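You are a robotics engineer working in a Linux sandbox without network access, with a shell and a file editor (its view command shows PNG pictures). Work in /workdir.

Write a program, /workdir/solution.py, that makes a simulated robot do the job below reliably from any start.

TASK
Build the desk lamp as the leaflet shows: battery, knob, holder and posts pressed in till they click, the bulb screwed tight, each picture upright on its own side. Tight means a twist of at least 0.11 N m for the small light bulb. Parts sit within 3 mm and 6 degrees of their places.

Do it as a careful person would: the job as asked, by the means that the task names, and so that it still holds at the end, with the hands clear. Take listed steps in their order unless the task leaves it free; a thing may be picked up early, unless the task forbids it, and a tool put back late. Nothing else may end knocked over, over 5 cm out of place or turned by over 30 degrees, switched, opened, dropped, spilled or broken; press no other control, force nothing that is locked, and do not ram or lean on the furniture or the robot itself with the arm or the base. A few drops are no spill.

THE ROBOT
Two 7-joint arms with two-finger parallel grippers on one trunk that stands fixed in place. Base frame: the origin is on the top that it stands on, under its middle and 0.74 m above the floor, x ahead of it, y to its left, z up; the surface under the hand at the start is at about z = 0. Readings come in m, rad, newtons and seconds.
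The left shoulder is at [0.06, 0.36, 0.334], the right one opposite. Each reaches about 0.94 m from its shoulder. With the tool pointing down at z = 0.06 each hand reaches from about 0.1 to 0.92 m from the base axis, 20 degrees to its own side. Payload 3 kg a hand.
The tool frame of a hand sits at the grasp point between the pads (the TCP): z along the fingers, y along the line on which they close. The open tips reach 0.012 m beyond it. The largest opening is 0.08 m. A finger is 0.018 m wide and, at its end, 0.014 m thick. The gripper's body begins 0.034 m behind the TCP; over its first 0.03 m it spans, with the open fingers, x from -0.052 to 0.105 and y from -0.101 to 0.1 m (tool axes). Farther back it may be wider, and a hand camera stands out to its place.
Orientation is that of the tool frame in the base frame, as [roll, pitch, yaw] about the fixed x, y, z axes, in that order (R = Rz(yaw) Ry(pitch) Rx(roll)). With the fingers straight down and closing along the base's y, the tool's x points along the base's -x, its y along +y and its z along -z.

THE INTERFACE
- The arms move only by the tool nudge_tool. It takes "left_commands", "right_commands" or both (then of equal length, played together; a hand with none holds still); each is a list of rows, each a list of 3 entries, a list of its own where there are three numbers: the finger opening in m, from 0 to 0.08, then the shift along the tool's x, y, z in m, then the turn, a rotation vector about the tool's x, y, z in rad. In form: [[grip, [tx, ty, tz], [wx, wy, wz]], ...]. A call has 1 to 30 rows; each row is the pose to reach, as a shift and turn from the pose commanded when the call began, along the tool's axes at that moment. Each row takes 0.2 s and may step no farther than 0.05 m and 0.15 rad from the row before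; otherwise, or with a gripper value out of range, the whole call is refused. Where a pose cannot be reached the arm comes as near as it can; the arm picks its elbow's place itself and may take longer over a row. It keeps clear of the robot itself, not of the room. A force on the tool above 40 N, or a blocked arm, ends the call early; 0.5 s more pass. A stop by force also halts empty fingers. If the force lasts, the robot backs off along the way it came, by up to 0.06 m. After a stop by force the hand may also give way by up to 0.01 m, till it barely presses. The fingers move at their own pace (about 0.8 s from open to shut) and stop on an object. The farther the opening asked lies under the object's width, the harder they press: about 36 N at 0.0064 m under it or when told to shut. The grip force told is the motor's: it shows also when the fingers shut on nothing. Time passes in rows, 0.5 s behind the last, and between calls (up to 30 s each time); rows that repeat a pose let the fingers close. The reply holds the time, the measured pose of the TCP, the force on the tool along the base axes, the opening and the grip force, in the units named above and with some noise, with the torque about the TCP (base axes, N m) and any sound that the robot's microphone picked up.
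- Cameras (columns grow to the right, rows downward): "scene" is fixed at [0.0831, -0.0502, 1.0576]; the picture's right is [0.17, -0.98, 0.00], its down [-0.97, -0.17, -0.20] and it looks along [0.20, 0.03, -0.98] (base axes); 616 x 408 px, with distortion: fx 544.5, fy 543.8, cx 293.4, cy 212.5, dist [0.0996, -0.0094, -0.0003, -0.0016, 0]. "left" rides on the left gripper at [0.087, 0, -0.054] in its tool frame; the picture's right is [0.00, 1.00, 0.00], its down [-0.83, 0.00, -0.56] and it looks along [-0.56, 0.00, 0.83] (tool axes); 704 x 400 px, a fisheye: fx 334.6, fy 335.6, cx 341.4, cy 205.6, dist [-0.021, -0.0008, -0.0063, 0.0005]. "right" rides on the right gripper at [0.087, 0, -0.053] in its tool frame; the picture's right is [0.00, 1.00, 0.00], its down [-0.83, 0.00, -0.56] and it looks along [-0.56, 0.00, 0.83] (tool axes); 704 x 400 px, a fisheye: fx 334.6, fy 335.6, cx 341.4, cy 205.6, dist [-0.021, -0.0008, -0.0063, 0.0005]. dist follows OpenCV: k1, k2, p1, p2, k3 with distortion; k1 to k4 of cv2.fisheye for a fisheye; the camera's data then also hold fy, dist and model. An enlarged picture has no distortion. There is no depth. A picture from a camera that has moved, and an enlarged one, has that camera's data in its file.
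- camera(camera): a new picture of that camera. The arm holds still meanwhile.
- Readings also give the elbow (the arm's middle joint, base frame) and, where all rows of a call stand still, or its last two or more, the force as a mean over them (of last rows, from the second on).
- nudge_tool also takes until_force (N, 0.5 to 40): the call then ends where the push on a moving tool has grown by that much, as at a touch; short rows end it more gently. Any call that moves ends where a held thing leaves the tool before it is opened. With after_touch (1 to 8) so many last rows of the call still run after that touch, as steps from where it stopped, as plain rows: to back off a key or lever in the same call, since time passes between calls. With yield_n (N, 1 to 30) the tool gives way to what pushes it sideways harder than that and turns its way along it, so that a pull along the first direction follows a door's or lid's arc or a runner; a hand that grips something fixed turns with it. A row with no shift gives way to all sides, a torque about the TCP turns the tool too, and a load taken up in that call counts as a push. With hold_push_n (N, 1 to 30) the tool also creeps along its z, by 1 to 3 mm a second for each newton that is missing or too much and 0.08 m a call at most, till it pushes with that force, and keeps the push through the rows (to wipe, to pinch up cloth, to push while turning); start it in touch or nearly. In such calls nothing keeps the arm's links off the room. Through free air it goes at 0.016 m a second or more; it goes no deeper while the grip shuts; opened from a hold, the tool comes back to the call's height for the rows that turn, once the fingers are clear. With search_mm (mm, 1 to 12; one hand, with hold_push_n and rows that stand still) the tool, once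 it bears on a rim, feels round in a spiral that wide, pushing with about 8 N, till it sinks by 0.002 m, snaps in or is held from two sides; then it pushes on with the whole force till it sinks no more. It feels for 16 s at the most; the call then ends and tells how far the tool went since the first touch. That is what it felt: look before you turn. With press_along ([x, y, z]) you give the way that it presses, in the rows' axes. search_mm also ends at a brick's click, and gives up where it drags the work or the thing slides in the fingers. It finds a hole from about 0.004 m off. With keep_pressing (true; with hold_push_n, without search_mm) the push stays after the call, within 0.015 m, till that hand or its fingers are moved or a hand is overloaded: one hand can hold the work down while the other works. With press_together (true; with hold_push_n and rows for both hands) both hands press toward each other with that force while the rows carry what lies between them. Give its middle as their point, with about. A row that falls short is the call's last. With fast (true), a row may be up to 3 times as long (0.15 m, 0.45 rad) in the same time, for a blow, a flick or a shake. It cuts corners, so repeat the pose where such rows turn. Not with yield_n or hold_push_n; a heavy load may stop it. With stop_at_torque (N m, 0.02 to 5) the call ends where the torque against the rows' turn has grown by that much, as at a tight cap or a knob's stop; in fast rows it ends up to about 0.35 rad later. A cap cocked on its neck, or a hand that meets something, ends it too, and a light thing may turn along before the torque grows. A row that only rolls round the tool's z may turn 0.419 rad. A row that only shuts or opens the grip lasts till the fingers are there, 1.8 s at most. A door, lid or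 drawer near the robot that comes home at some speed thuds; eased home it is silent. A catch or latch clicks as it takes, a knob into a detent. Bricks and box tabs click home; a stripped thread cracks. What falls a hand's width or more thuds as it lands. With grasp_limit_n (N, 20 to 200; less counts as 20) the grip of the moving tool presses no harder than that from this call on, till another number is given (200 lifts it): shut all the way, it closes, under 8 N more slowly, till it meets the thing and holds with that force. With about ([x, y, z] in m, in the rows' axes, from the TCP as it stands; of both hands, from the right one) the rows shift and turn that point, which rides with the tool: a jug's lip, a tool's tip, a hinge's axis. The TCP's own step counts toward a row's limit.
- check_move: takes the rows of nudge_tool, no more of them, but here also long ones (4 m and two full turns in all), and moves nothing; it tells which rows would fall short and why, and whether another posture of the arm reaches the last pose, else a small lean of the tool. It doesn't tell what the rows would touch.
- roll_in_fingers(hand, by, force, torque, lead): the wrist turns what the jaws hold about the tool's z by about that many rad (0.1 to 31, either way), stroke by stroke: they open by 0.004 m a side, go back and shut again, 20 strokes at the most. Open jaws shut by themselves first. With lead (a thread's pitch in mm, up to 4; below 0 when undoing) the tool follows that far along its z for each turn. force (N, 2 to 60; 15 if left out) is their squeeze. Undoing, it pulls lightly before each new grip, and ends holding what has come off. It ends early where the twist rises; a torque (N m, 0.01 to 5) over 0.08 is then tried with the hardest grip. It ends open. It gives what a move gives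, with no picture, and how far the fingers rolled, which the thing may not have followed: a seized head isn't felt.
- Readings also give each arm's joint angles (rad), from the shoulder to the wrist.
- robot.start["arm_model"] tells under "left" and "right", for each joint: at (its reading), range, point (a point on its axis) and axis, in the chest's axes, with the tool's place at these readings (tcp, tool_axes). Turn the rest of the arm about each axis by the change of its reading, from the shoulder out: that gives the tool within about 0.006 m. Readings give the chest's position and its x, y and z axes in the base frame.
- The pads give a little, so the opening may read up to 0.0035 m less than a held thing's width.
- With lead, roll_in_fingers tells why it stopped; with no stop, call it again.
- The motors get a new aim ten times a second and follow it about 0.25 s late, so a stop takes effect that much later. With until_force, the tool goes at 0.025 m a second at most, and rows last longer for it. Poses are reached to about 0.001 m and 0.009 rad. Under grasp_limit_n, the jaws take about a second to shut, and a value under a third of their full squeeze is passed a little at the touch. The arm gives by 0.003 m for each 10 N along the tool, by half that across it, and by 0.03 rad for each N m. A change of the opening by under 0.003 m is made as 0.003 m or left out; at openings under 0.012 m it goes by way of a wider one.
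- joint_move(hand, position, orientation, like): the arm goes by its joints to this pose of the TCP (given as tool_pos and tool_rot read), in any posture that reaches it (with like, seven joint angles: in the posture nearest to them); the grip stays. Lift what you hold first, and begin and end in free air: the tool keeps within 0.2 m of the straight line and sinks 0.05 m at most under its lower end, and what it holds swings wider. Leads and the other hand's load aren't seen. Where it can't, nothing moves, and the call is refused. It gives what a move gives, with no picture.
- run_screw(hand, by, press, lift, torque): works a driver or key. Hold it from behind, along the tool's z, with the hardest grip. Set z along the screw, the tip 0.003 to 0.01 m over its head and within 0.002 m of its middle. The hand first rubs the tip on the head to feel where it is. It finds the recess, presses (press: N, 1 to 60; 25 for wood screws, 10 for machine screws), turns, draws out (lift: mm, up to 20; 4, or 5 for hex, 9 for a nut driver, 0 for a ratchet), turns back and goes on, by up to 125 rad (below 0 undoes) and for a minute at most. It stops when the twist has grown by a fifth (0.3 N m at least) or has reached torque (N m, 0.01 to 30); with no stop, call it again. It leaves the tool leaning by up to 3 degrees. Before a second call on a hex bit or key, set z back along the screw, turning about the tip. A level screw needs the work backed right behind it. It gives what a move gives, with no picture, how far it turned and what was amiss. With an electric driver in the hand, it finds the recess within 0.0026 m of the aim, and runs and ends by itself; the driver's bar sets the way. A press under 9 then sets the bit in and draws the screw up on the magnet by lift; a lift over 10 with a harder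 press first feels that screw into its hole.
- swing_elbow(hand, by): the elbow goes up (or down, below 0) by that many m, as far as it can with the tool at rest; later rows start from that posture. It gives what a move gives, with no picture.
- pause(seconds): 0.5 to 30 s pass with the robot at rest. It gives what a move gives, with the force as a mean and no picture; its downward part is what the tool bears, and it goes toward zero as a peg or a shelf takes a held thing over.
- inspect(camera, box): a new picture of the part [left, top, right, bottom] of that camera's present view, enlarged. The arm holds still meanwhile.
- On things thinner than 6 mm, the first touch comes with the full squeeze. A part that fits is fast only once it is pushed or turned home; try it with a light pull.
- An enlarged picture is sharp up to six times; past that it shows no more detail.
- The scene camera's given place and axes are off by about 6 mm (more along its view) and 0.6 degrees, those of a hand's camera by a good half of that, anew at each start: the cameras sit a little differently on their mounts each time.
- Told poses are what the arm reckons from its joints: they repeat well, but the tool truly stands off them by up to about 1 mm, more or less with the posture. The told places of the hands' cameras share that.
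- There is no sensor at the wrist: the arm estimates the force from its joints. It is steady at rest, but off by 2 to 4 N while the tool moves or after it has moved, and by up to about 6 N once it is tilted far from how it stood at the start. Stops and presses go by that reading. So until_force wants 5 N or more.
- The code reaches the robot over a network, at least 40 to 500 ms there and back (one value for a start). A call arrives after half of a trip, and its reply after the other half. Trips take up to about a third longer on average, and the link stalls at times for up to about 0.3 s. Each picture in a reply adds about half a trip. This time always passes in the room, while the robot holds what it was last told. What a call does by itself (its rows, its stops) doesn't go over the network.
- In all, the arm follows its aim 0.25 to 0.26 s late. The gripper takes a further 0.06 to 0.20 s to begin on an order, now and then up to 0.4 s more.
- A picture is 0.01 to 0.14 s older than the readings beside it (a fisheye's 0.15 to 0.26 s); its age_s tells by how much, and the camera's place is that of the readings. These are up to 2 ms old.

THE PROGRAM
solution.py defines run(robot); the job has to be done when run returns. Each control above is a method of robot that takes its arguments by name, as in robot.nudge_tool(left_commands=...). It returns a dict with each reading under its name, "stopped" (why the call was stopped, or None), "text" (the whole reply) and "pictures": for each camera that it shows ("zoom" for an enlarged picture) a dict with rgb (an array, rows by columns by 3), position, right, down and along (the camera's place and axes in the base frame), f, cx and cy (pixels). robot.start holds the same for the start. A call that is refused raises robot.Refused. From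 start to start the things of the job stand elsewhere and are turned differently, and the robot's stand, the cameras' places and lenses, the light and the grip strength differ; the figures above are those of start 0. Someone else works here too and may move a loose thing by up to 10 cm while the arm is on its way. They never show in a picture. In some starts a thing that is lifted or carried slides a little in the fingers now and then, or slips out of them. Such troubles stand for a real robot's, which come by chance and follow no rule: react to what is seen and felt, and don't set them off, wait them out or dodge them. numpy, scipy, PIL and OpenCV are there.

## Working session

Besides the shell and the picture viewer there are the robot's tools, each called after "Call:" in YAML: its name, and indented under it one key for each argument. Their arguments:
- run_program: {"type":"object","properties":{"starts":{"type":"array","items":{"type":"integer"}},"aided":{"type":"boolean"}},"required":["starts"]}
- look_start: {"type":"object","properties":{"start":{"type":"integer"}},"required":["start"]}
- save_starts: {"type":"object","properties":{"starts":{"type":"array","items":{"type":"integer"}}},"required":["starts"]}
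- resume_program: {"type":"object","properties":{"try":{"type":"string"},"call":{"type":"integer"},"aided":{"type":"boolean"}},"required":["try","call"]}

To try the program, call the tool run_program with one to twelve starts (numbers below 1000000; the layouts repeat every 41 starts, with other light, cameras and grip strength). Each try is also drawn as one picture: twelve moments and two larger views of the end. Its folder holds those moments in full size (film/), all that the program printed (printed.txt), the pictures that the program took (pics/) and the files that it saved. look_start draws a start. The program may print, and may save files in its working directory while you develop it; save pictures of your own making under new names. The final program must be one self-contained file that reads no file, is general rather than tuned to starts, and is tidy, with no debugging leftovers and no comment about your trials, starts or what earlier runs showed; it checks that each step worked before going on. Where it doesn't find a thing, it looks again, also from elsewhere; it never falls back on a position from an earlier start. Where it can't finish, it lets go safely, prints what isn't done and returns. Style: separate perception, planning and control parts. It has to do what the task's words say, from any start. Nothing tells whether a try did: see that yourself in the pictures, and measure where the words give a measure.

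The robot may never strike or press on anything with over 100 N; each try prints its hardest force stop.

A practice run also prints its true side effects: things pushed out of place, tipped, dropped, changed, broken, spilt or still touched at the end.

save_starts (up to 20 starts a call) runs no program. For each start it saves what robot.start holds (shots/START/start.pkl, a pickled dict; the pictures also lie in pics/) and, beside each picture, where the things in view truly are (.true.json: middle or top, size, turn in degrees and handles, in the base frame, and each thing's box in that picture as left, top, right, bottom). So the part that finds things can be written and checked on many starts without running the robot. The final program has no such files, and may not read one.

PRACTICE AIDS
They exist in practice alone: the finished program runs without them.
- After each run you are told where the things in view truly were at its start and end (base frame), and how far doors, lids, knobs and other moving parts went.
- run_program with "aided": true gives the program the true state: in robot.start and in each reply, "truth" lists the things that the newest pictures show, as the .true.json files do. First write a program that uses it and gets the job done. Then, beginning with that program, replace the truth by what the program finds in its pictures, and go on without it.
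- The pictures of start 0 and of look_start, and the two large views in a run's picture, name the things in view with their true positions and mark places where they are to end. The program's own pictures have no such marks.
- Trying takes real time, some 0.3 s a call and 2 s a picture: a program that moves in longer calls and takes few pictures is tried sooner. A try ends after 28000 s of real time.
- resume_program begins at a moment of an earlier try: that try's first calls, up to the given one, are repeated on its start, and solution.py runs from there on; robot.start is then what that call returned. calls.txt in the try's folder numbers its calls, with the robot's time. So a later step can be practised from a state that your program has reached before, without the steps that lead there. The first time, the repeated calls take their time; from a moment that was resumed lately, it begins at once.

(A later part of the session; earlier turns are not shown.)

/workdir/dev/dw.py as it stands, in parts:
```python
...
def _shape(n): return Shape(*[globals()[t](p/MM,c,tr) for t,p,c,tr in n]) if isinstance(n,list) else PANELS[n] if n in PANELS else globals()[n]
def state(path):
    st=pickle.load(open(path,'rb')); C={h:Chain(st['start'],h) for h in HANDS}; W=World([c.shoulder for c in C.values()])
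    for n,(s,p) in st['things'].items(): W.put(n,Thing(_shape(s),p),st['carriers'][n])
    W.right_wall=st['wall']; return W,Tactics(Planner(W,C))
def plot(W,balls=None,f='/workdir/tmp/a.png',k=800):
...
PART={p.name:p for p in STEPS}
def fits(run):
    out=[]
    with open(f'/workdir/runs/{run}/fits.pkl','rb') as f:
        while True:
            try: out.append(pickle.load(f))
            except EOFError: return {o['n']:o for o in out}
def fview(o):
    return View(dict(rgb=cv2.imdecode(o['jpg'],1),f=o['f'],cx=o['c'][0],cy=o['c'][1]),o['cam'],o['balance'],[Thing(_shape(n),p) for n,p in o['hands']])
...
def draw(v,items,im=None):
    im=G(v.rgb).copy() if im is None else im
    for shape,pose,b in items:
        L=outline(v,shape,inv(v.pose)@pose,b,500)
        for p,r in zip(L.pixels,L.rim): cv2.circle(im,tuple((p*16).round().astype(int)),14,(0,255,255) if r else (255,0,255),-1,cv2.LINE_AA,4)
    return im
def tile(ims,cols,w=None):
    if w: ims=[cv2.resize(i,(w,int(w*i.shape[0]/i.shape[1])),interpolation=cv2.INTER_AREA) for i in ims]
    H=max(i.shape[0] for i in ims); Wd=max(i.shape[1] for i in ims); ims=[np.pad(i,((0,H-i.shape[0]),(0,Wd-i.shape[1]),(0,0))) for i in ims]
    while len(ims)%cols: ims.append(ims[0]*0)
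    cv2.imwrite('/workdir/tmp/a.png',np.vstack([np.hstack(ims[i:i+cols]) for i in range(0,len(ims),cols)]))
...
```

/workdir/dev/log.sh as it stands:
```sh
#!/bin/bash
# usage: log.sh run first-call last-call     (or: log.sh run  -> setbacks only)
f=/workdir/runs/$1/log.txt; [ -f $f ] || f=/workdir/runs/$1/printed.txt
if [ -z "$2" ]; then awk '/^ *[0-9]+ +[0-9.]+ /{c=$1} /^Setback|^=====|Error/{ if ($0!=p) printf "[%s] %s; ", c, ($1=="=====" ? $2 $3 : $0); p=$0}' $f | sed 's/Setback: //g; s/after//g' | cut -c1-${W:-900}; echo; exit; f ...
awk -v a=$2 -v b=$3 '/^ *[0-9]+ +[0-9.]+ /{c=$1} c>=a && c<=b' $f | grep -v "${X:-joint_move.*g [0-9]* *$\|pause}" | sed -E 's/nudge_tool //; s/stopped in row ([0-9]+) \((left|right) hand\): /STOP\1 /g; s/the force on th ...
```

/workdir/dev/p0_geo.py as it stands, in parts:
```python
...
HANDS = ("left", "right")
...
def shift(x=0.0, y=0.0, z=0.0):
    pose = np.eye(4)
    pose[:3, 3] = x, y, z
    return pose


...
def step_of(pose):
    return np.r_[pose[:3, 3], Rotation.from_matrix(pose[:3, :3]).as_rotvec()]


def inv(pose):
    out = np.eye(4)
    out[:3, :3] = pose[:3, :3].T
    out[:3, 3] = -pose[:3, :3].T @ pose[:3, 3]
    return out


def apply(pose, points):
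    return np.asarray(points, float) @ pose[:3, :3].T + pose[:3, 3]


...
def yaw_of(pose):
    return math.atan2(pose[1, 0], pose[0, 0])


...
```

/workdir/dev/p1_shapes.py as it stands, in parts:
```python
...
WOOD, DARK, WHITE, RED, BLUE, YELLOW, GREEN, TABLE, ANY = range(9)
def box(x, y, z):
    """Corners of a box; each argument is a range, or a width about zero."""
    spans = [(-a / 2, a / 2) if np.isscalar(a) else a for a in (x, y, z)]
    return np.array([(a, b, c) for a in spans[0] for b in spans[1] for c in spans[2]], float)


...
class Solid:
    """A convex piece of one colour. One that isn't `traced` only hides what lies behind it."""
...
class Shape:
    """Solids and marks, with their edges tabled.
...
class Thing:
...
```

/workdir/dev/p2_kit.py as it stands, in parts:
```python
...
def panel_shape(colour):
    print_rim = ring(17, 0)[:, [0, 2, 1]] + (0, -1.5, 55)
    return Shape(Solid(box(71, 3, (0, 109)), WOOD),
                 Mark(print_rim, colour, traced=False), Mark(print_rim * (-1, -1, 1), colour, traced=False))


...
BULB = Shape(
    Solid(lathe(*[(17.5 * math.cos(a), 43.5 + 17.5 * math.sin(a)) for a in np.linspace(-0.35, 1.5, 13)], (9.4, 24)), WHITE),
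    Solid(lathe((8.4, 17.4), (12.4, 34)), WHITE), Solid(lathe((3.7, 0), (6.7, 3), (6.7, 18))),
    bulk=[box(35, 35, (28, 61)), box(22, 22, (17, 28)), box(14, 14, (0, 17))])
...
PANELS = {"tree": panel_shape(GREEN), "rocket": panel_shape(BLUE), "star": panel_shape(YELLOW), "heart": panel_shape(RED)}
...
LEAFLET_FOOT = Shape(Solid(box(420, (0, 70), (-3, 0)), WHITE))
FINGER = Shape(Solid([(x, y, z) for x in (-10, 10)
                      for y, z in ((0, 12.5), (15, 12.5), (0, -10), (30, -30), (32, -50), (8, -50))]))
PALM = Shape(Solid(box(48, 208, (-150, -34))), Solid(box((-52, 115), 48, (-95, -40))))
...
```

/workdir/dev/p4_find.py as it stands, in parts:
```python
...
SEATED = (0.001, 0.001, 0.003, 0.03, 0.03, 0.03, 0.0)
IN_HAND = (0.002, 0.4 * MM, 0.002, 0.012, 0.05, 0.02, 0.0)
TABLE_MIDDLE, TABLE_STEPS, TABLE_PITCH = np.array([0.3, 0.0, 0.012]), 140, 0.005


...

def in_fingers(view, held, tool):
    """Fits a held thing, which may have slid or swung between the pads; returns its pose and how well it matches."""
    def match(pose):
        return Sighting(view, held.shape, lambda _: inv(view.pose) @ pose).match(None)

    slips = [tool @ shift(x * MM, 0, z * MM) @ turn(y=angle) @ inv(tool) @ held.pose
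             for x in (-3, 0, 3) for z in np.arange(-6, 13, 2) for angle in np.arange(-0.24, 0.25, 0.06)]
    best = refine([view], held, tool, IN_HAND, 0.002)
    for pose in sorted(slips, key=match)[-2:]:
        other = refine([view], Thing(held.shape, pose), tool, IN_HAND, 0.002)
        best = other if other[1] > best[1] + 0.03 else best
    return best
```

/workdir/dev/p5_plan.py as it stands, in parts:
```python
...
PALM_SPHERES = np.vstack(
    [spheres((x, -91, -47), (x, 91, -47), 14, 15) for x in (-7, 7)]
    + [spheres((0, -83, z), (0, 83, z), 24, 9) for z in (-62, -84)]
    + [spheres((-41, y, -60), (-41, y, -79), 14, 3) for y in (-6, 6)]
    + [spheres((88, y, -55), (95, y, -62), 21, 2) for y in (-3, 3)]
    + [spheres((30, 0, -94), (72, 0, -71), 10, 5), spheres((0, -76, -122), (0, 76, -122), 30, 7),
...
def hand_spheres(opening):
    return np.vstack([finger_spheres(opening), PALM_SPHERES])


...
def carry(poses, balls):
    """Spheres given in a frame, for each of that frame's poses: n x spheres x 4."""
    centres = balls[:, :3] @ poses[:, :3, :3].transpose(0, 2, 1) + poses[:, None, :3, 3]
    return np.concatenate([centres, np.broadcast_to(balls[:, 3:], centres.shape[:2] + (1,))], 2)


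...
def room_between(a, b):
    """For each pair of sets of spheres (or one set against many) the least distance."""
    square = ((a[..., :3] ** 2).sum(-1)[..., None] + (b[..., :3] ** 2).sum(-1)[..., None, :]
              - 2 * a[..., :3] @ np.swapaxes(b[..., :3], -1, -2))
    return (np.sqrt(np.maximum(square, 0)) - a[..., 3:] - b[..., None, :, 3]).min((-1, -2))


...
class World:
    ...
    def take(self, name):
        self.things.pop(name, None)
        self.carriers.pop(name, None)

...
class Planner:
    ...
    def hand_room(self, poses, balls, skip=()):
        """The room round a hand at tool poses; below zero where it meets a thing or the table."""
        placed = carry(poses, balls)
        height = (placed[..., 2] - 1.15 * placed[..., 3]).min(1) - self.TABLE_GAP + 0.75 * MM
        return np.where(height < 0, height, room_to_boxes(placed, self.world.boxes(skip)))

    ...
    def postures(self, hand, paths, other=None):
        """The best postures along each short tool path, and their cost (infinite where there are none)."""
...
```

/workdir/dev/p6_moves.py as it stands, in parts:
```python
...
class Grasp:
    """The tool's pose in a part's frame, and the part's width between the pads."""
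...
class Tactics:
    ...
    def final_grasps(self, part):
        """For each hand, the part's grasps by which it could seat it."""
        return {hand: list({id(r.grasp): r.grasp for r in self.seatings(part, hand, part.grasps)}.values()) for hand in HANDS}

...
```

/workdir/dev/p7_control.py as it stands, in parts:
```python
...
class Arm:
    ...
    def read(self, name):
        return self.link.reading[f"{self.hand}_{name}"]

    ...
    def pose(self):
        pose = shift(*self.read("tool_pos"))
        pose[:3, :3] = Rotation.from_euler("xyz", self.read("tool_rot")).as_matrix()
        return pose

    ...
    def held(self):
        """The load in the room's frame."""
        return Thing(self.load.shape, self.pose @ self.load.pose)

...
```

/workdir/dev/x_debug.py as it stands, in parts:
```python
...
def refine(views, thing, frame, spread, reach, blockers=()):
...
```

View /workdir/tmp/a.png

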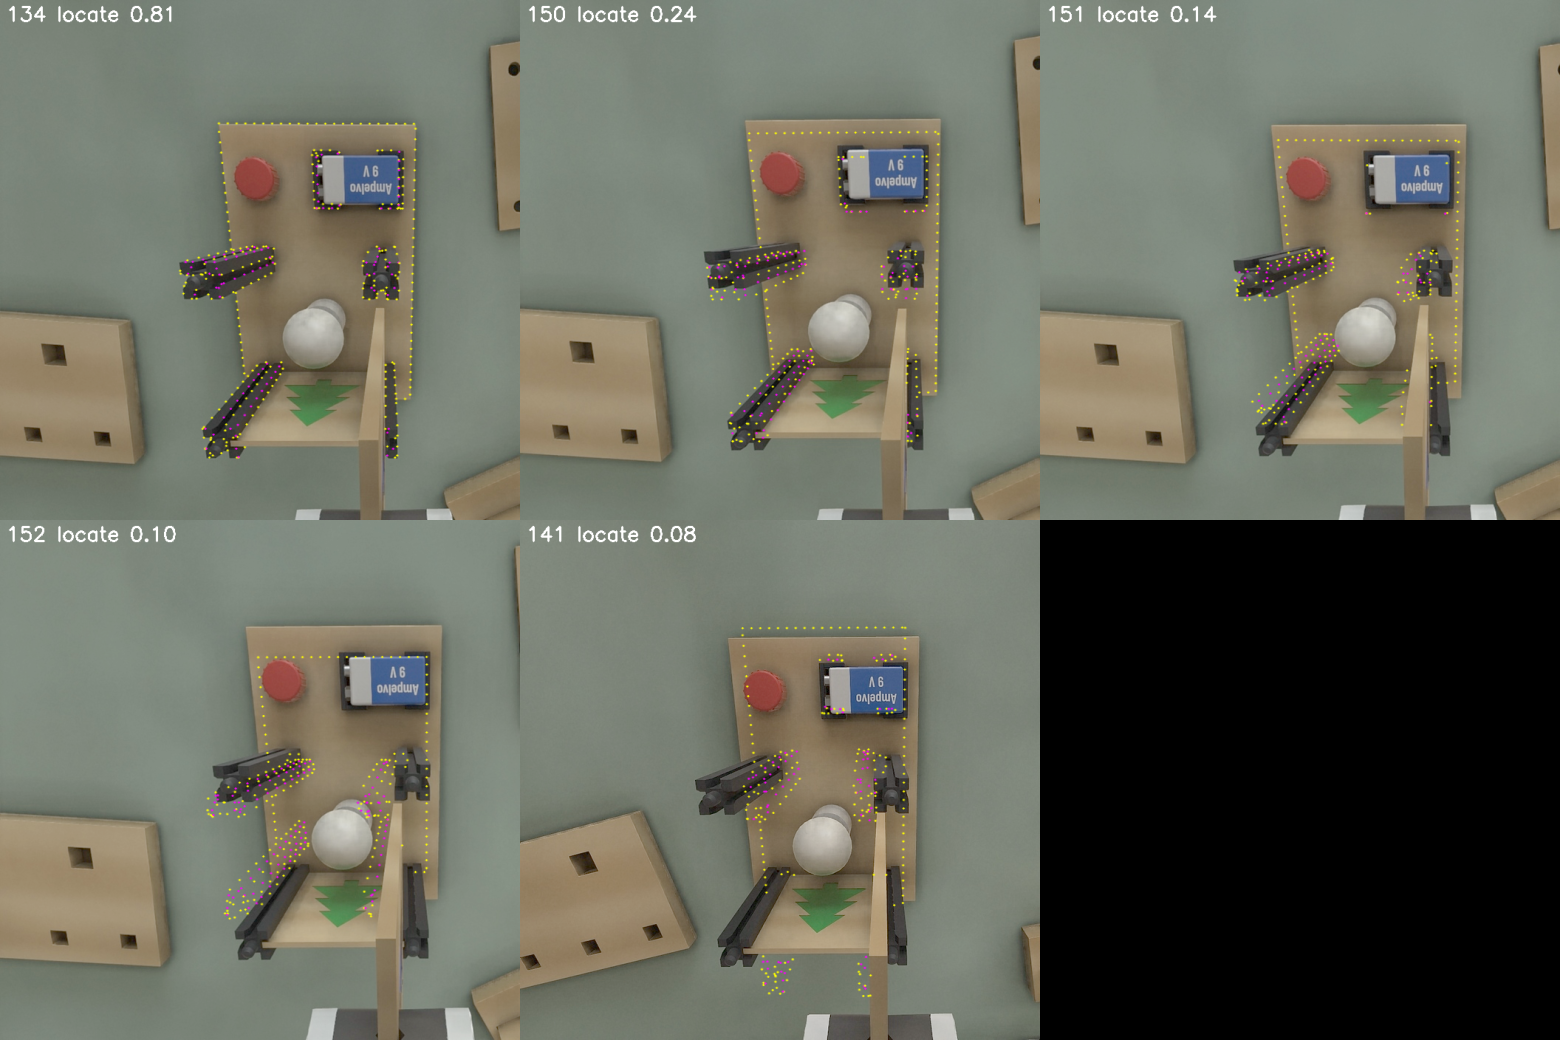

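```bash
cd /workdir/dev; python3 - <<'EOF'
exec(open('dw.py').read().split("if __name__")[0])
F=fits('015_start4')
for n,o in F.items():
    if n>100 and o['who'] in('locate','gauge_panel'): print(n,o['who'],'%.2f'%o['match'],'%.1e'%np.abs(o['prior'][:3,:3]@o['prior'][:3,:3].T-np.eye(3)).max(),end=' | ')
EOF
```

```text
101 locate 0.87 7.6e-08 | 105 locate 0.85 2.3e-07 | 109 locate 0.87 6.8e-07 | 111 locate 0.85 2.2e-16 | 112 locate 0.84 2.0e-06 | 116 locate 0.88 6.1e-06 | 120 locate 0.77 1.8e-05 | 122 locate 0.93 6.7e-16 | 123 locate 0.79 5.5e-05 | 124 gauge_panel 0.76 1.7e-04 | 125 gauge_panel 0.79 2.8e-15 | 126 gauge_panel 0.78 4.0e-15 | 127 locate 0.77 1.7e-04 | 128 gauge_panel 0.78 5.0e-04 | 129 gauge_panel 0.77 6.0e-15 | 130 gauge_panel 0.77 6.6e-15 | 131 locate 0.80 5.0e-04 | 133 locate 0.96 2.4e-15 | 134 locate 0.81 1.5e-03 | 135 gauge_panel 0.70 4.5e-03 | 136 gauge_panel 0.74 6.7e-15 | 137 gauge_panel 0.75 7.3e-15 | 138 locate 0.80 4.5e-03 | 139 gauge_panel 0.36 1.3e-02 | 140 gauge_panel 0.56 8.7e-15 | 141 gauge_panel 0.60 9.3e-15 | 142 locate 0.71 1.3e-02 | 143 gauge_panel 0.22 3.9e-02 | 144 gauge_panel 0.06 1.0e-14 | 145 gauge_panel 0.56 9.8e-15 | 146 locate 0.49 3.9e-02 | 147 gauge_panel 0.16 1.1e-01 | 148 gauge_panel 0.00 9.1e-15 | 149 gauge_panel 0.49 9.1e-15 | 150 locate 0.24 1.1e-01 | 151 locate 0.14 2.1e-01 | 152 locate 0.10 3.8e-01 | 
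```

```bash
cd /workdir/dev; export X="joint_move\|pause\|travel"; W=170 ./log.sh 015_start3 84 101; for s in 1 2 4 5; do echo -- $s; awk '/^=====/{p=$2} /seat|press_h/ && /until_force/ && (p=="battery"||p=="holder"||p=="knob")' ../runs/015_start$s/printed.txt | grep -i "stopped in\|heard" | sed -E 's/nudge_tool //; s/stopped in row ([0-9]+) \((left|right) hand\): /STOP\1 /g; s/ +/ /g; s/rows.*\{.until/{/; s/Mz [-0-9.]+//' | cut -c1-170; done
```

```text
 86 173.8 seat left [311.8 41.9 53.8] F [-0.5 -1.3 -0.7] Mz -0.07 w 25.8 g 29 rows 1 [0.54 -0.3 21.7 -1.7 5.7 -2.1] {'uf': 8.0} 
 fit 15 (call 88) locate BASE match 0.84 moved [-0.14 0.1 0.1 0.6 1.8 -0.7]
 fit 16 (call 89) gauge BATTERY match 0.81 moved [0.02 0.0 -0.0 -0.6 0.6 -1.6 ]
 fit 17 (call 89) gauge BATTERY match 0.82 moved [-3.01 0.0 1.7 -0.6 -57.6 -0.3 ]
 fit 18 (call 89) gauge BATTERY match 0.81 moved [0.02 0.0 -0.0 -0.6 0.6 -1.6 ]
 90 176.7 seat left [312. 41.5 44. ] F [-0.1 -1.2 -0.4] Mz -0.05 w 25.8 g 28 rows 1 [0.11 0.2 8.9 0.8 5.6 0.2] {'uf': 8.0} 
 92 178.5 seat left [312.9 41.7 43.2] F [0. -1.8 -1.9] Mz -0.12 w 25.8 g 29 rows 1 [0.39 0.1 1.2 0.8 -3.3 -0.8] 
 94 180.8 seat left [312.9 41.3 41.7] F [-0.1 -1.6 -1.5] Mz -0.09 w 25.8 g 29 rows 1 [0.16 -0.7 12.3 -0.1 -2.3 -0.8] {'uf': 8.0} STOP1 force
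 96 184.6 seat left [312.6 41.5 35.1] F [-0.2 -2.3 -1.2] Mz -0.04 w 28.7 g 29 rows 11 [0.47 -0.8 20.8 -0.1 -3.3 -0.8] {'uf': 32.0} STOP11 force
 98 186.4 relax left [312.5 41.3 35.6] F [-0.3 -2.3 -1.3] Mz -0.04 w 28.7 g 29 rows 1 [-0.21 -0.0 -0.5 0.0 -2.0 1.9] 
 fit 19 (call 100) gauge BATTERY match 0.24 moved [-0.15 -0.0 -0.4 -0.8 6.8 -0.2]
 fit 20 (call 100) gauge BATTERY match 0.35 moved [0.07 -0.0 0.4 -0.0 5.8 3.0]
 fit 21 (call 100) gauge BATTERY match 0.36 moved [0.26 -0.2 -0.1 -0.4 -17.5 9.2]
 101 189.1 seat left [312.1 38.3 49.2] F [-0.9 -3.3 -2.3] Mz -0.08 w 28.9 g 29 rows 2 [-3.02 -0.1 -13.3 1.9 -176.2 -4.9] 
Setback: the battery didn't go in
Setback: there is no way on with the battery
Setback: there is no way on with the battery
Setback: there is no way on with the battery
Setback: there is no way on with the battery
Setback: there is no way on with the battery
Setback: there is no way on with the battery
Setback: there is no way on with the battery
Setback: there is no way on with the battery
Setback: there is no way on with the battery
Setback: there is no way on with the battery
Setback: there is no way on with the battery
Setback: there is no way on with the battery
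Setback: there is no way on with the battery
Setback: there is no way on with the battery
Setback: there is no way on with the battery
Setback: there is no way on with the battery
Setback: there is no way on with the battery
Setback: there is no way on with the battery
Traceback (most recent call last):
 File "solution.py", line 1837, in run
 builder.fit(part)
 ~~~~~~~~~~~^^^^^^
 File "solution.py", line 1900, in _fit
 return _fit0(self, part)
 File "solution.py", line 1830, in fit
 raise Setback(f"the {part.name} couldn't be fitted")
<run_path>.Setback: the battery couldn't be fitted
-- 1
 95 183.3 seat right [324.7 61.4 43.7] F [1.3 0.9 1.6]  w 25.8 g 32 {_force': 8.0} STOP1 force
 97 187.0 seat right [325. 62. 36.6] F [-4.6 -9.4 26.7]  w 26.0 g 32 {_force': 32.0} {'heard': 'snap'} 
 134 249.8 seat left [317. 119.1 43.1] F [-0.2 1.2 1.2]  w 21.6 g 32 {_force': 8.0} STOP1 force
 136 253.1 seat left [318.4 118. 37.8] F [-7. 6.3 26.5]  w 21.6 g 32 {_force': 32.0} {'heard': 'snap'} 
 224 410.2 seat right [234.3 72.2 48.9] F [ 2.4 -0.2 -5.8]  w 26.2 g 32 {_force': 8.0} STOP1 force
 226 413.9 seat right [234.5 72.2 42.3] F [-3. -7.6 22. ]  w 25.6 g 32 {_force': 32.0} {'heard': 'snap'} 
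-- 2
 92 191.1 seat left [441.1 37.8 40.7] F [ 0.2 0.8 -0.3]  w 26.0 g 33 {_force': 8.0} STOP1 force
 94 195.0 seat left [440.9 37.5 33. ] F [-5.3 5.2 28.1]  w 26.0 g 33 {_force': 32.0} {'heard': 'snap'} 
 128 248.2 seat left [466.4 94.1 39. ] F [ 0.3 1.7 -3.3]  w 21.6 g 32 {_force': 8.0} {'heard': 'snap'} STOP1 force
 215 396.6 seat left [371.7 97.8 48.4] F [ 0. 1.5 -3.1]  w 26.2 g 33 {_force': 8.0} STOP1 force
 217 400.3 seat left [372.2 97.2 44.4] F [ 1.3 0.1 -2.9]  w 26.0 g 32 {_force': 32.0} STOP9 force
-- 4
 93 202.6 seat left [243.8 148.8 45.1] F [-3.1 -0.2 -0.2]  w 25.8 g 44 {_force': 8.0} STOP1 force
 95 207.0 seat left [244.1 148.4 35.4] F [-3.6 -1.5 1.7]  w 25.8 g 44 {_force': 32.0} {'heard': 'snap'} STOP11 force
 132 269.9 seat right [245.2 88.6 40.7] F [ 0.9 -0.6 2.8]  w 22.0 g 44 {_force': 8.0} STOP1 force
 134 273.7 seat right [246. 89.3 37.8] F [-4.8 -7.9 30.5]  w 22.0 g 43 {_force': 32.0} {'heard': 'snap'} 
 232 471.0 seat left [333.1 128.3 47.7] F [ 0.5 -0.4 -1.4]  w 25.4 g 44 {_force': 8.0} STOP1 force
 234 475.3 seat left [333. 128.1 42.8] F [-3.2 0.7 1.2]  w 25.4 g 44 {_force': 32.0} {'heard': 'snap'} STOP9 force
-- 5
 96 178.9 seat right [235.1 100.5 41.3] F [ 2.3 -2.3 0.4]  w 25.7 g 44 {_force': 8.0} STOP1 force
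 98 183.2 seat right [235.2 101.1 32.4] F [ 2.2 -0.7 0. ]  w 25.7 g 44 {_force': 32.0} {'heard': 'snap'} STOP11 force
 130 228.7 seat right [230.3 40.7 39.3] F [ 1.2 -2. 0.6]  w 22.1 g 44 {_force': 8.0} {'heard': 'snap'} STOP1 force
 193 328.6 seat right [320.5 71.2 47.6] F [ 2. -0.8 -0.8]  w 26.0 g 44 {_force': 8.0} STOP1 force
 195 332.1 seat right [320.7 71.3 42.7] F [ -6.4 -10. 29.2]  w 26.0 g 44 {_force': 32.0} {'heard': 'snap'} 
```

```bash
cd /workdir/dev; sed -n 92,98p ../runs/015_start3/calls.txt | cut -c1-150; grep -A14 -e "--- 94 " ../runs/015_start3/texts.txt | cut -c1-260 | head -20
cat > /workdir/solution.py <<'EOF'
import numpy as np
def show(r):
    print(round(r['clock'],1), np.round(np.array(r['left_tool_pos'])*1e3,1), r['left_force'], r['left_grip_width'], r['stopped'], r.get('heard'))
    print('   ', [l for l in r['text'].split('\n') if not any(k in l for k in ('tool_','joint','elbow','chest','_force','torque','grip_w','clock'))])
def run(robot):
    show(robot.pause(seconds=0.5))
    r=robot.nudge_tool(left_commands=[[0,[0,0,0],[0,0,0]]]*5, hold_push_n=28, search_mm=2.0); show(r)
    show(robot.pause(seconds=0.5))
    robot.camera(camera='left')
EOF
```

```text
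92 178.5 s nudge_tool
93 179.5 s pause
94 180.8 s nudge_tool
95 181.8 s pause
96 184.6 s nudge_tool
97 185.6 s pause
98 186.4 s nudge_tool
--- 94 nudge_tool
clock: 180.8
left_tool_pos: [0.3129, 0.0413, 0.0417]
left_tool_rot: [3.136, -0.008, 1.518]
left_force: [-0.1, -1.6, -1.5]
left_torque: [0.2, -0.13, -0.09]
left_grip_width: 0.0258
left_grasp_force: 29.1
left_joint angles: [0.894, 0.293, 0.0, 2.672, -0.056, 0.18, -0.675]
left_elbow: [0.1671, 0.2269, 0.613]
right_tool_pos: [0.3301, -0.3419, 0.4697]
right_tool_rot: [-3.14, 0.002, 3.142]
right_force: [-0.1, -0.6, 1.1]
right_torque: [0.03, 0.08, -0.11]
right_grip_width: 0.0801
```

Call:
resume_program:
  try: "015_start3"
  call: 94

```text
start 3: the program ran to its end; ended at 188 s after 4 calls; force stops 0; side effects: lp base is still touched; lp battery is still touched; picture: runs/017_start3/film.png
truly, at the start (base frame, m): lamp base middle [0.368, 0.014, 0.018], turned -93.0 degrees; green tree panel middle [0.483, 0.397, 0.059], turned -92.0 degrees; blue rocket panel middle [0.477, 0.233, 0.059], turned -92.0 degrees; yellow star panel middle [0.473, 0.151, 0.059], turned -92.0 degrees; red heart panel middle [0.477, 0.315, 0.059], turned -92.0 degrees; lamp roof middle [0.186, 0.211, 0.012], turned -62.0 degrees; corner post middle [0.368, -0.208, 0.072], turned -83.0 degrees; corner post middle [0.375, -0.259, 0.072], turned -83.0 degrees; corner post middle [0.382, -0.311, 0.072], turned -83.0 degrees; corner post middle [0.389, -0.363, 0.072], turned -83.0 degrees; bulb holder middle [0.139, -0.006, 0.014], turned -157.0 degrees; small light bulb middle [0.467, -0.2, 0.014], turned 25.0 degrees; lamp battery middle [0.344, -0.086, 0.009], turned -7.0 degrees; dimmer knob middle [0.188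, -0.145, 0.009], turned 165.0 degrees; lamp leaflet middle [0.645, 0.046, 0.133], turned -91.0 degrees; panel stand middle [0.477, 0.274, 0.01], turned -92.0 degrees
truly, at the end (base frame, m): lamp base middle [0.367, 0.014, 0.017], turned -93.0 degrees; green tree panel middle [0.483, 0.397, 0.059], turned -92.0 degrees; blue rocket panel middle [0.477, 0.233, 0.059], turned -92.0 degrees; yellow star panel middle [0.473, 0.151, 0.059], turned -92.0 degrees; red heart panel middle [0.477, 0.315, 0.059], turned -92.0 degrees; lamp roof middle [0.186, 0.211, 0.012], turned -62.0 degrees; corner post middle [0.368, -0.208, 0.072], turned -83.0 degrees; corner post middle [0.375, -0.259, 0.072], turned -83.0 degrees; corner post middle [0.382, -0.311, 0.072], turned -83.0 degrees; corner post middle [0.389, -0.363, 0.072], turned -83.0 degrees; bulb holder middle [0.139, -0.006, 0.014], turned -157.0 degrees; small light bulb middle [0.467, -0.2, 0.014], turned 25.0 degrees; lamp battery middle [0.31, 0.042, 0.029], turned -93.0 degrees; dimmer knob middle [0.188, -0.145, 0.009], turned 165.0 degrees; panel stand middle [0.477, 0.274, 0.01], turned -92.0 degrees; lamp leaflet middle [0.645, 0.046, 0.133], turned -91.0 degrees
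181.8 [312.7  41.4  41.9] [-0.3, -1.4, -1.9] 0.0258 None None
    ['left_mean force: [-0.22, -1.55, -1.71]', 'right_mean force: [-0.19, -0.67, 1.12]']
186.9 [310.9  40.9  32.2] [-0.6, -2.5, -0.6] 0.0258 stopped in row 5 (left hand): it sank and bears again, or is held from two sides; the commanded pose is now the measured one snap
    ['left_mean force: [-0.99, -1.12, 8.62]', 'right_mean force: [-0.19, -0.64, 1.12]', 'the left tool went since the first touch: [-0.0021, -0.0005, -0.0095]', 'heard: snap', 'stopped in row 5 (left hand): it sank and bears again, or is held from two sides; the commanded pose is now the measured one']
187.9 [310.9  40.9  32.2] [-1.5, -1.2, -0.7] 0.0258 None None
    ['left_mean force: [-1.35, -1.4, -0.43]', 'right_mean force: [-0.6, -0.67, 1.15]']
```

```bash
cd /workdir/dev; python3 - <<'EOF'
exec(open('dw.py').read().split("if __name__")[0])
W,K=state('/workdir/runs/015_start1/state_bulb.pkl'); W.take('bulb')
F=fits('015_start1'); part=PART['bulb']; fin=K.final_grasps(part); print({h:len(g) for h,g in fin.items()})
for n,key in ((62,'prior'),(63,'pose'),(65,'pose')):
    o=F[n]; tool=F[62]['tool']; held=Grasp(inv(inv(tool)@o[key]),.0124)
    giver=carry(held.pose[None],hand_spheres(held.opening))[0]
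    print(n,step_of(held.pose)[:3]*1e3,[(round(room_between(carry(np.array([g.pose@shift(z=-b) for b in (0,.02,.06)]),hand_spheres(g.opening)),giver).min()*1e3,1),round(room_between(carry(g.pose[None],PALM_SPHERES),giver).min()*1e3,1)) for g in fin['right']])
W,K=state('/workdir/runs/015_start0/state_battery.pkl'); a=plot(W,f=None)
part=PART['battery']; pose=W.things['battery'].pose; print(pose[:3,3],yaw_of(pose))
for g in part.grasps:
    tool=pose@g.pose; path=np.linspace(tool@shift(z=-.06),tool,5)
    print(np.round(tool[:3,2],2),np.round(K.planner.hand_room(path,hand_spheres(g.opening),['battery'])*1e3,1),[K.planner.postures(h,path[None,::2])[1] for h in HANDS])
cv2.imwrite('/workdir/tmp/a.png',np.vstack([a,cv2.resize(cv2.imread('/workdir/start0/pics/000_scene.png'),(a.shape[1],690))]))
EOF
```

```text
{'left': 12, 'right': 12}
62 [-5.84  0.01  7.75] [(np.float64(10.7), np.float64(14.0)), (np.float64(-1.2), np.float64(5.4)), (np.float64(-1.2), np.float64(5.4)), (np.float64(10.7), np.float64(18.3)), (np.float64(-7.5), np.float64(-2.3)), (np.float64(-7.5), np.float64(-2.3)), (np.float64(2.1), np.float64(2.1)), (np.float64(10.9), np.float64(18.2)), (np.float64(-1.4), np.float64(5.3)), (np.float64(10.9), np.float64(13.6)), (np.float64(-1.4), np.float64(5.3)), (np.float64(15.4), np.float64(16.6))]
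63 [-3.06  0.03 10.02] [(np.float64(5.3), np.float64(6.1)), (np.float64(-8.2), np.float64(-4.2)), (np.float64(-8.2), np.float64(-4.2)), (np.float64(5.3), np.float64(7.5)), (np.float64(-17.8), np.float64(-14.3)), (np.float64(-17.8), np.float64(-14.3)), (np.float64(-14.0), np.float64(-14.0)), (np.float64(5.6), np.float64(7.6)), (np.float64(-8.3), np.float64(-4.3)), (np.float64(5.4), np.float64(5.4)), (np.float64(-8.3), np.float64(-4.3)), (np.float64(5.8), np.float64(5.8))]
65 [-3.9   0.13 11.19] [(np.float64(4.6), np.float64(6.2)), (np.float64(-7.9), np.float64(-4.8)), (np.float64(-7.9), np.float64(-4.8)), (np.float64(4.6), np.float64(7.4)), (np.float64(-17.9), np.float64(-14.2)), (np.float64(-17.9), np.float64(-14.2)), (np.float64(-14.0), np.float64(-14.0)), (np.float64(5.0), np.float64(7.2)), (np.float64(-8.1), np.float64(-5.1)), (np.float64(5.0), np.float64(5.5)), (np.float64(-8.1), np.float64(-5.1)), (np.float64(5.0), np.float64(5.0))]
[ 0.08 -0.18 -0.  ] 2.0981631939078262
[-0.  0. -1.] [-2.1 -2.1 -2.1 -2.1 -2.1] [array([inf]), array([inf])]
[ 0.13 -0.22 -0.97] [28.4 24.6 21.3 17.9 -0.1] [array([inf]), array([inf])]
[-0.13  0.22 -0.97] [-14.3 -14.1 -14.  -14.3  -0.1] [array([0.71]), array([inf])]
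[ 0.25 -0.43 -0.87] [-22.2 -15.7  -9.2  -2.8  -0.4] [array([1.37]), array([inf])]
[-0.  0. -1.] [36.6 36.6 30.4 27.8 27.8] [array([inf]), array([inf])]
[-0.13  0.22 -0.97] [ 0.5  3.7  2.1  3.6 -0.1] [array([0.71]), array([inf])]
[ 0.13 -0.22 -0.97] [ 8.8  6.8 10.  13.4 -0.1] [array([inf]), array([inf])]
[-0.25  0.43 -0.87] [-29.4 -26.8 -31.4 -27.3  -0.4] [array([0.84]), array([inf])]
```

View /workdir/tmp/a.png

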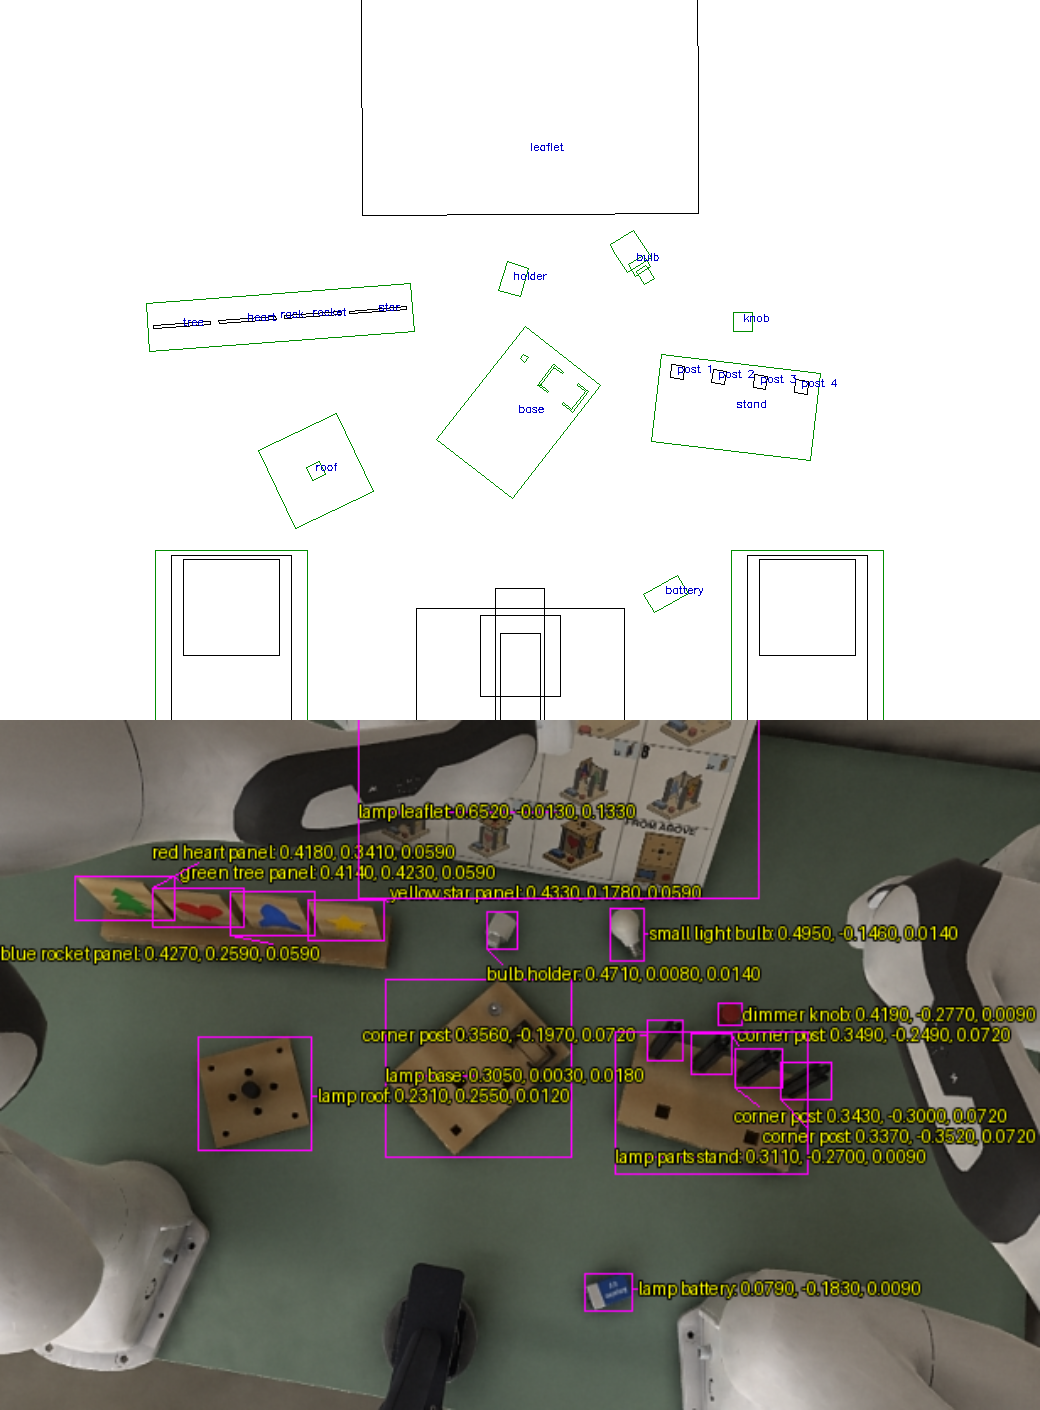

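```bash
cd /workdir/dev; python3 - <<'EOF'
import re
s=open('p0_geo.py').read()
s=s.replace('''def inv(pose):
    out = np.eye(4)
    out[:3, :3] = pose[:3, :3].T
    out[:3, 3] = -pose[:3, :3].T @ pose[:3, 3]
    return out


''','').replace("import numpy as np\n","import numpy as np\nfrom numpy.linalg import inv\n")
open('p0_geo.py','w').write(s)
exec(open('dw.py').read().split("if __name__")[0])
FING=Shape(Solid(box(19,(0,14.5),(-9,12.3))),Solid([(x,y,z) for x in (-10.5,10.5) for y,z in ((9,-9),(14,12),(18,-9),(29,-34),(14,-34))]))
ims=[]
for run,n in (('015_start1',63),('015_start1',16),('015_start4',126),('015_start1',61)):
    o=fits(run)[n]; v=fview(o); hands=v.hands; v.hands=[]
    ims.append(draw(v,[(FING,h.pose,[]) for h in hands[:2]]))
tile(ims,2,700)
EOF
```

```text
(no output)
```

View /workdir/tmp/a.png

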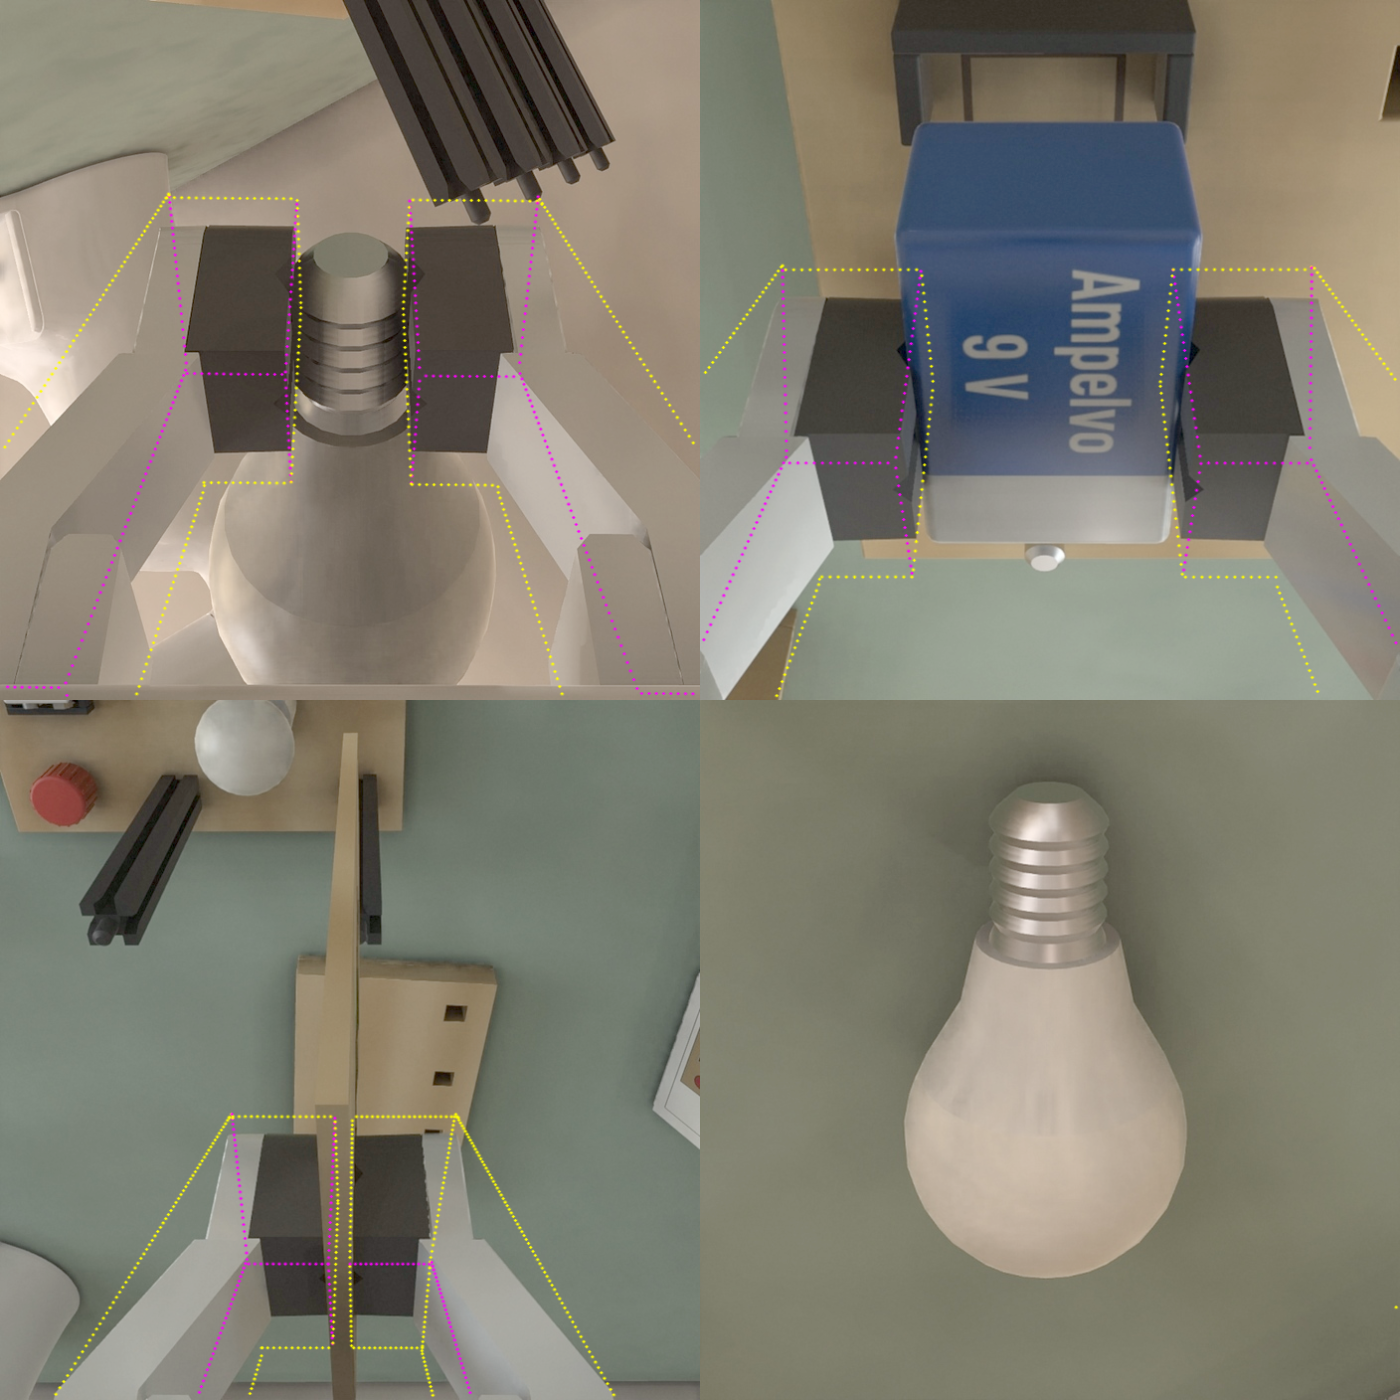

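```bash
cd /workdir/dev; grep -h "^proud" ../runs/015_start{4,5}/printed.txt | awk '{printf "%.1f ", $2*1000}'; echo; grep -h "confirm" ../runs/015_start{1,4,5}/printed.txt | cut -c6-110; cp p[0-9]_*.py old/; python3 - <<'EOF'
def sub(f,*pairs):
    s=open(f).read()
    for a,b in pairs:
        assert s.count(a)==1,(f,a,s.count(a))
        s=s.replace(a,b)
    open(f,'w').write(s)
sub('p2_kit.py',
('''FINGER = Shape(Solid([(x, y, z) for x in (-10, 10)
                      for y, z in ((0, 12.5), (15, 12.5), (0, -10), (30, -30), (32, -50), (8, -50))]))''',
'''FINGER = Shape(Solid(box(19, (0, 15), (-8.5, 12))),
               Solid([(x, y, z) for x in (-10, 10) for y, z in ((9, -8), (15, 12), (19, -8), (30, -34), (19, -34))]))'''),
('''    return Shape(Solid(box(71, 3, (0, 109)), WOOD),
''','''    return Shape(Solid(np.vstack([box(71, 3, (3, 109)), box(67, 3, (0, 3))]), WOOD),
'''))
sub('p4_find.py',
('''def in_fingers(view, held, tool):''','''def in_fingers(view, held, tool, spread=IN_HAND):'''),
('''refine([view], held, tool, IN_HAND, 0.002)
    for''','''refine([view], held, tool, spread, 0.002)
    for'''),
('''tool, IN_HAND, 0.002)
        best''','''tool, spread, 0.002)
        best'''),
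('''TABLE_MIDDLE, TABLE''','''IN_OTHER_HAND = (0.002, 0.001, 0.002, 0.015, 0.05, 0.02, 0.0)
TABLE_MIDDLE, TABLE''') if False else ('''0.012, 0.05, 0.02, 0.0)
''','''0.012, 0.05, 0.02, 0.0)
IN_OTHER_HAND = (0.002, 0.001, 0.002, 0.015, 0.05, 0.02, 0.0)
'''))
EOF
python3 - <<'EOF'
exec(open('/workdir/dev/dw.py').read().split("if __name__")[0])
ims=[]
F=fits('015_start1'); tool=F[62]['tool']
for n,sp in ((62,IN_HAND),(65,IN_OTHER_HAND)):
    o=F[n]; v=fview(o); pose,m=in_fingers(v,Thing(BULB,F[62]['prior']),tool,sp); print(n,m,step_of(inv(tool)@pose@inv(F[62]['prior'])@tool)*1e3,apply(pose,(0,0,.0435))*1e3); ims.append(draw(v,[(BULB,pose,[])]))
for run,ns in (('015_start4',(126,130,137,141)),('015_start5',(117,121))):
  F=fits(run)
  for n in ns:
    o=F[n]
    if o['shape'] not in PANELS: print(n,'skip'); continue
    v=fview(o); S=_shape(o['shape']); pose,m=in_fingers(v,Thing(S,o['pose']),o['tool']); print(n,m,step_of(inv(o['tool'])@pose@inv(o['pose'])@o['tool'])*1e3,(inv(o['tool'])@o['pose'])[:3,3]*1e3,(inv(o['tool'])@pose)[:3,3]*1e3); ims.append(draw(v,[(S,pose,[])]))
tile(ims[:6],3,520)
EOF
```

```text
5.2 5.0 3.8 3.2 1.8 0.2 -0.4 -0.6 5.4 3.7 2.5 0.9 -0.7 -0.8 -1.1 
fit 20 (call 104) confirm BATTERY match 0.78 moved [ 0.2  -0.32  0.    1.83  5.96  3.95]
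fit 31 (call 143) confirm KNOB match 0.95 moved [ 0.48 -0.24  0.97  6.32  3.92  3.1 ]
fit 56 (call 233) confirm HOLDER match 0.83 moved [-0.07  0.02  0.23 -1.36 -1.04 -0.29]
fit 20 (call 102) confirm BATTERY match 0.67 moved [  0.36   0.52   0.19  -3.76 -18.4    4.31]
fit 31 (call 141) confirm KNOB match 0.94 moved [-0.02 -0.05  0.86  9.95  6.05 -3.92]
fit 58 (call 241) confirm HOLDER match 0.63 moved [ 0.02 -0.17  0.41  8.26  7.38  0.03]
fit 77 (call 394) confirm BULB match 0.82 moved [-0.04 -0.09 -0.01  0.17 -6.71 -0.91]
fit 88 (call 430) confirm POST match 0.77 moved [-0.14  0.01  0.16  2.34  0.44  3.14]
fit 99 (call 465) confirm POST match 0.81 moved [ 0.15 -0.04  0.38  0.05  1.67  3.24]
fit 110 (call 501) confirm POST match 0.78 moved [ 0.11  0.02  0.48 -1.58  1.2  -7.43]
fit 121 (call 537) confirm POST match 0.81 moved [-0.13 -0.12  0.34 -0.39  0.53 -2.42]
fit 132 (call 579) confirm tree match 0.74 moved [-0.08  0.2   1.29  2.49 -2.36 -1.82]
fit 21 (call 105) confirm BATTERY match 0.77 moved [ 0.4   0.15 -0.12  2.91 14.56  3.85]
fit 32 (call 137) confirm KNOB match 0.93 moved [ 0.09  0.02  0.77  2.93 18.44 -2.41]
fit 48 (call 202) confirm HOLDER match 0.82 moved [ 0.02 -0.08  0.29  3.63  0.97  0.46]
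fit 63 (call 322) confirm BULB match 0.84 moved [-0.12 -0.05  0.05 -2.75 -8.65  0.  ]
fit 74 (call 356) confirm POST match 0.83 moved [-0.16  0.06  0.46 -0.15 -2.09 -0.96]
fit 85 (call 394) confirm POST match 0.85 moved [ 0.13  0.01  0.6   2.33 -0.42 -3.33]
fit 96 (call 430) confirm POST match 0.83 moved [-0.    0.03  0.34 -1.42  0.97 -0.66]
fit 107 (call 464) confirm POST match 0.80 moved [-0.2   0.14  0.27  1.44  0.75  0.21]
fit 118 (call 506) confirm tree match 0.49 moved [-0.02  0.08  0.5   1.07  1.36 -4.8 ]
62 0.49039302608703256 [  0.02  -0.03   0.38   0.45 -11.01  -2.32] [461.37  61.28 167.92]
65 0.615911596960279 [-0.46 -0.16  0.11 -0.25  6.11  2.77] [460.79  60.87 167.85]
126 0.7126863729216122 [ 0.16  0.01 -0.09  0.26  0.98  0.35] [ -0.26  -0.02 100.03] [-0.01 -0.03 99.94]
130 0.7198025087073885 [ 0.71 -0.03  0.27 -0.68 -2.68  1.18] [-0.43 -0.02 99.24] [ 0.01  0.02 99.51]
137 0.7294957200918303 [-1.39  0.01  0.07  1.48  0.36 -3.06] [-22.97   0.19  94.23] [-24.32   0.13  94.31]
141 0.698348904097079 [ -3.68   0.07  -1.86   1.82 -37.76  -3.42] [-17.39   0.22  94.88] [-24.64   0.18  92.29]Traceback (most recent call last):
  File "<stdin>", line 10, in <module>
TypeError: unhashable type: 'list'
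```

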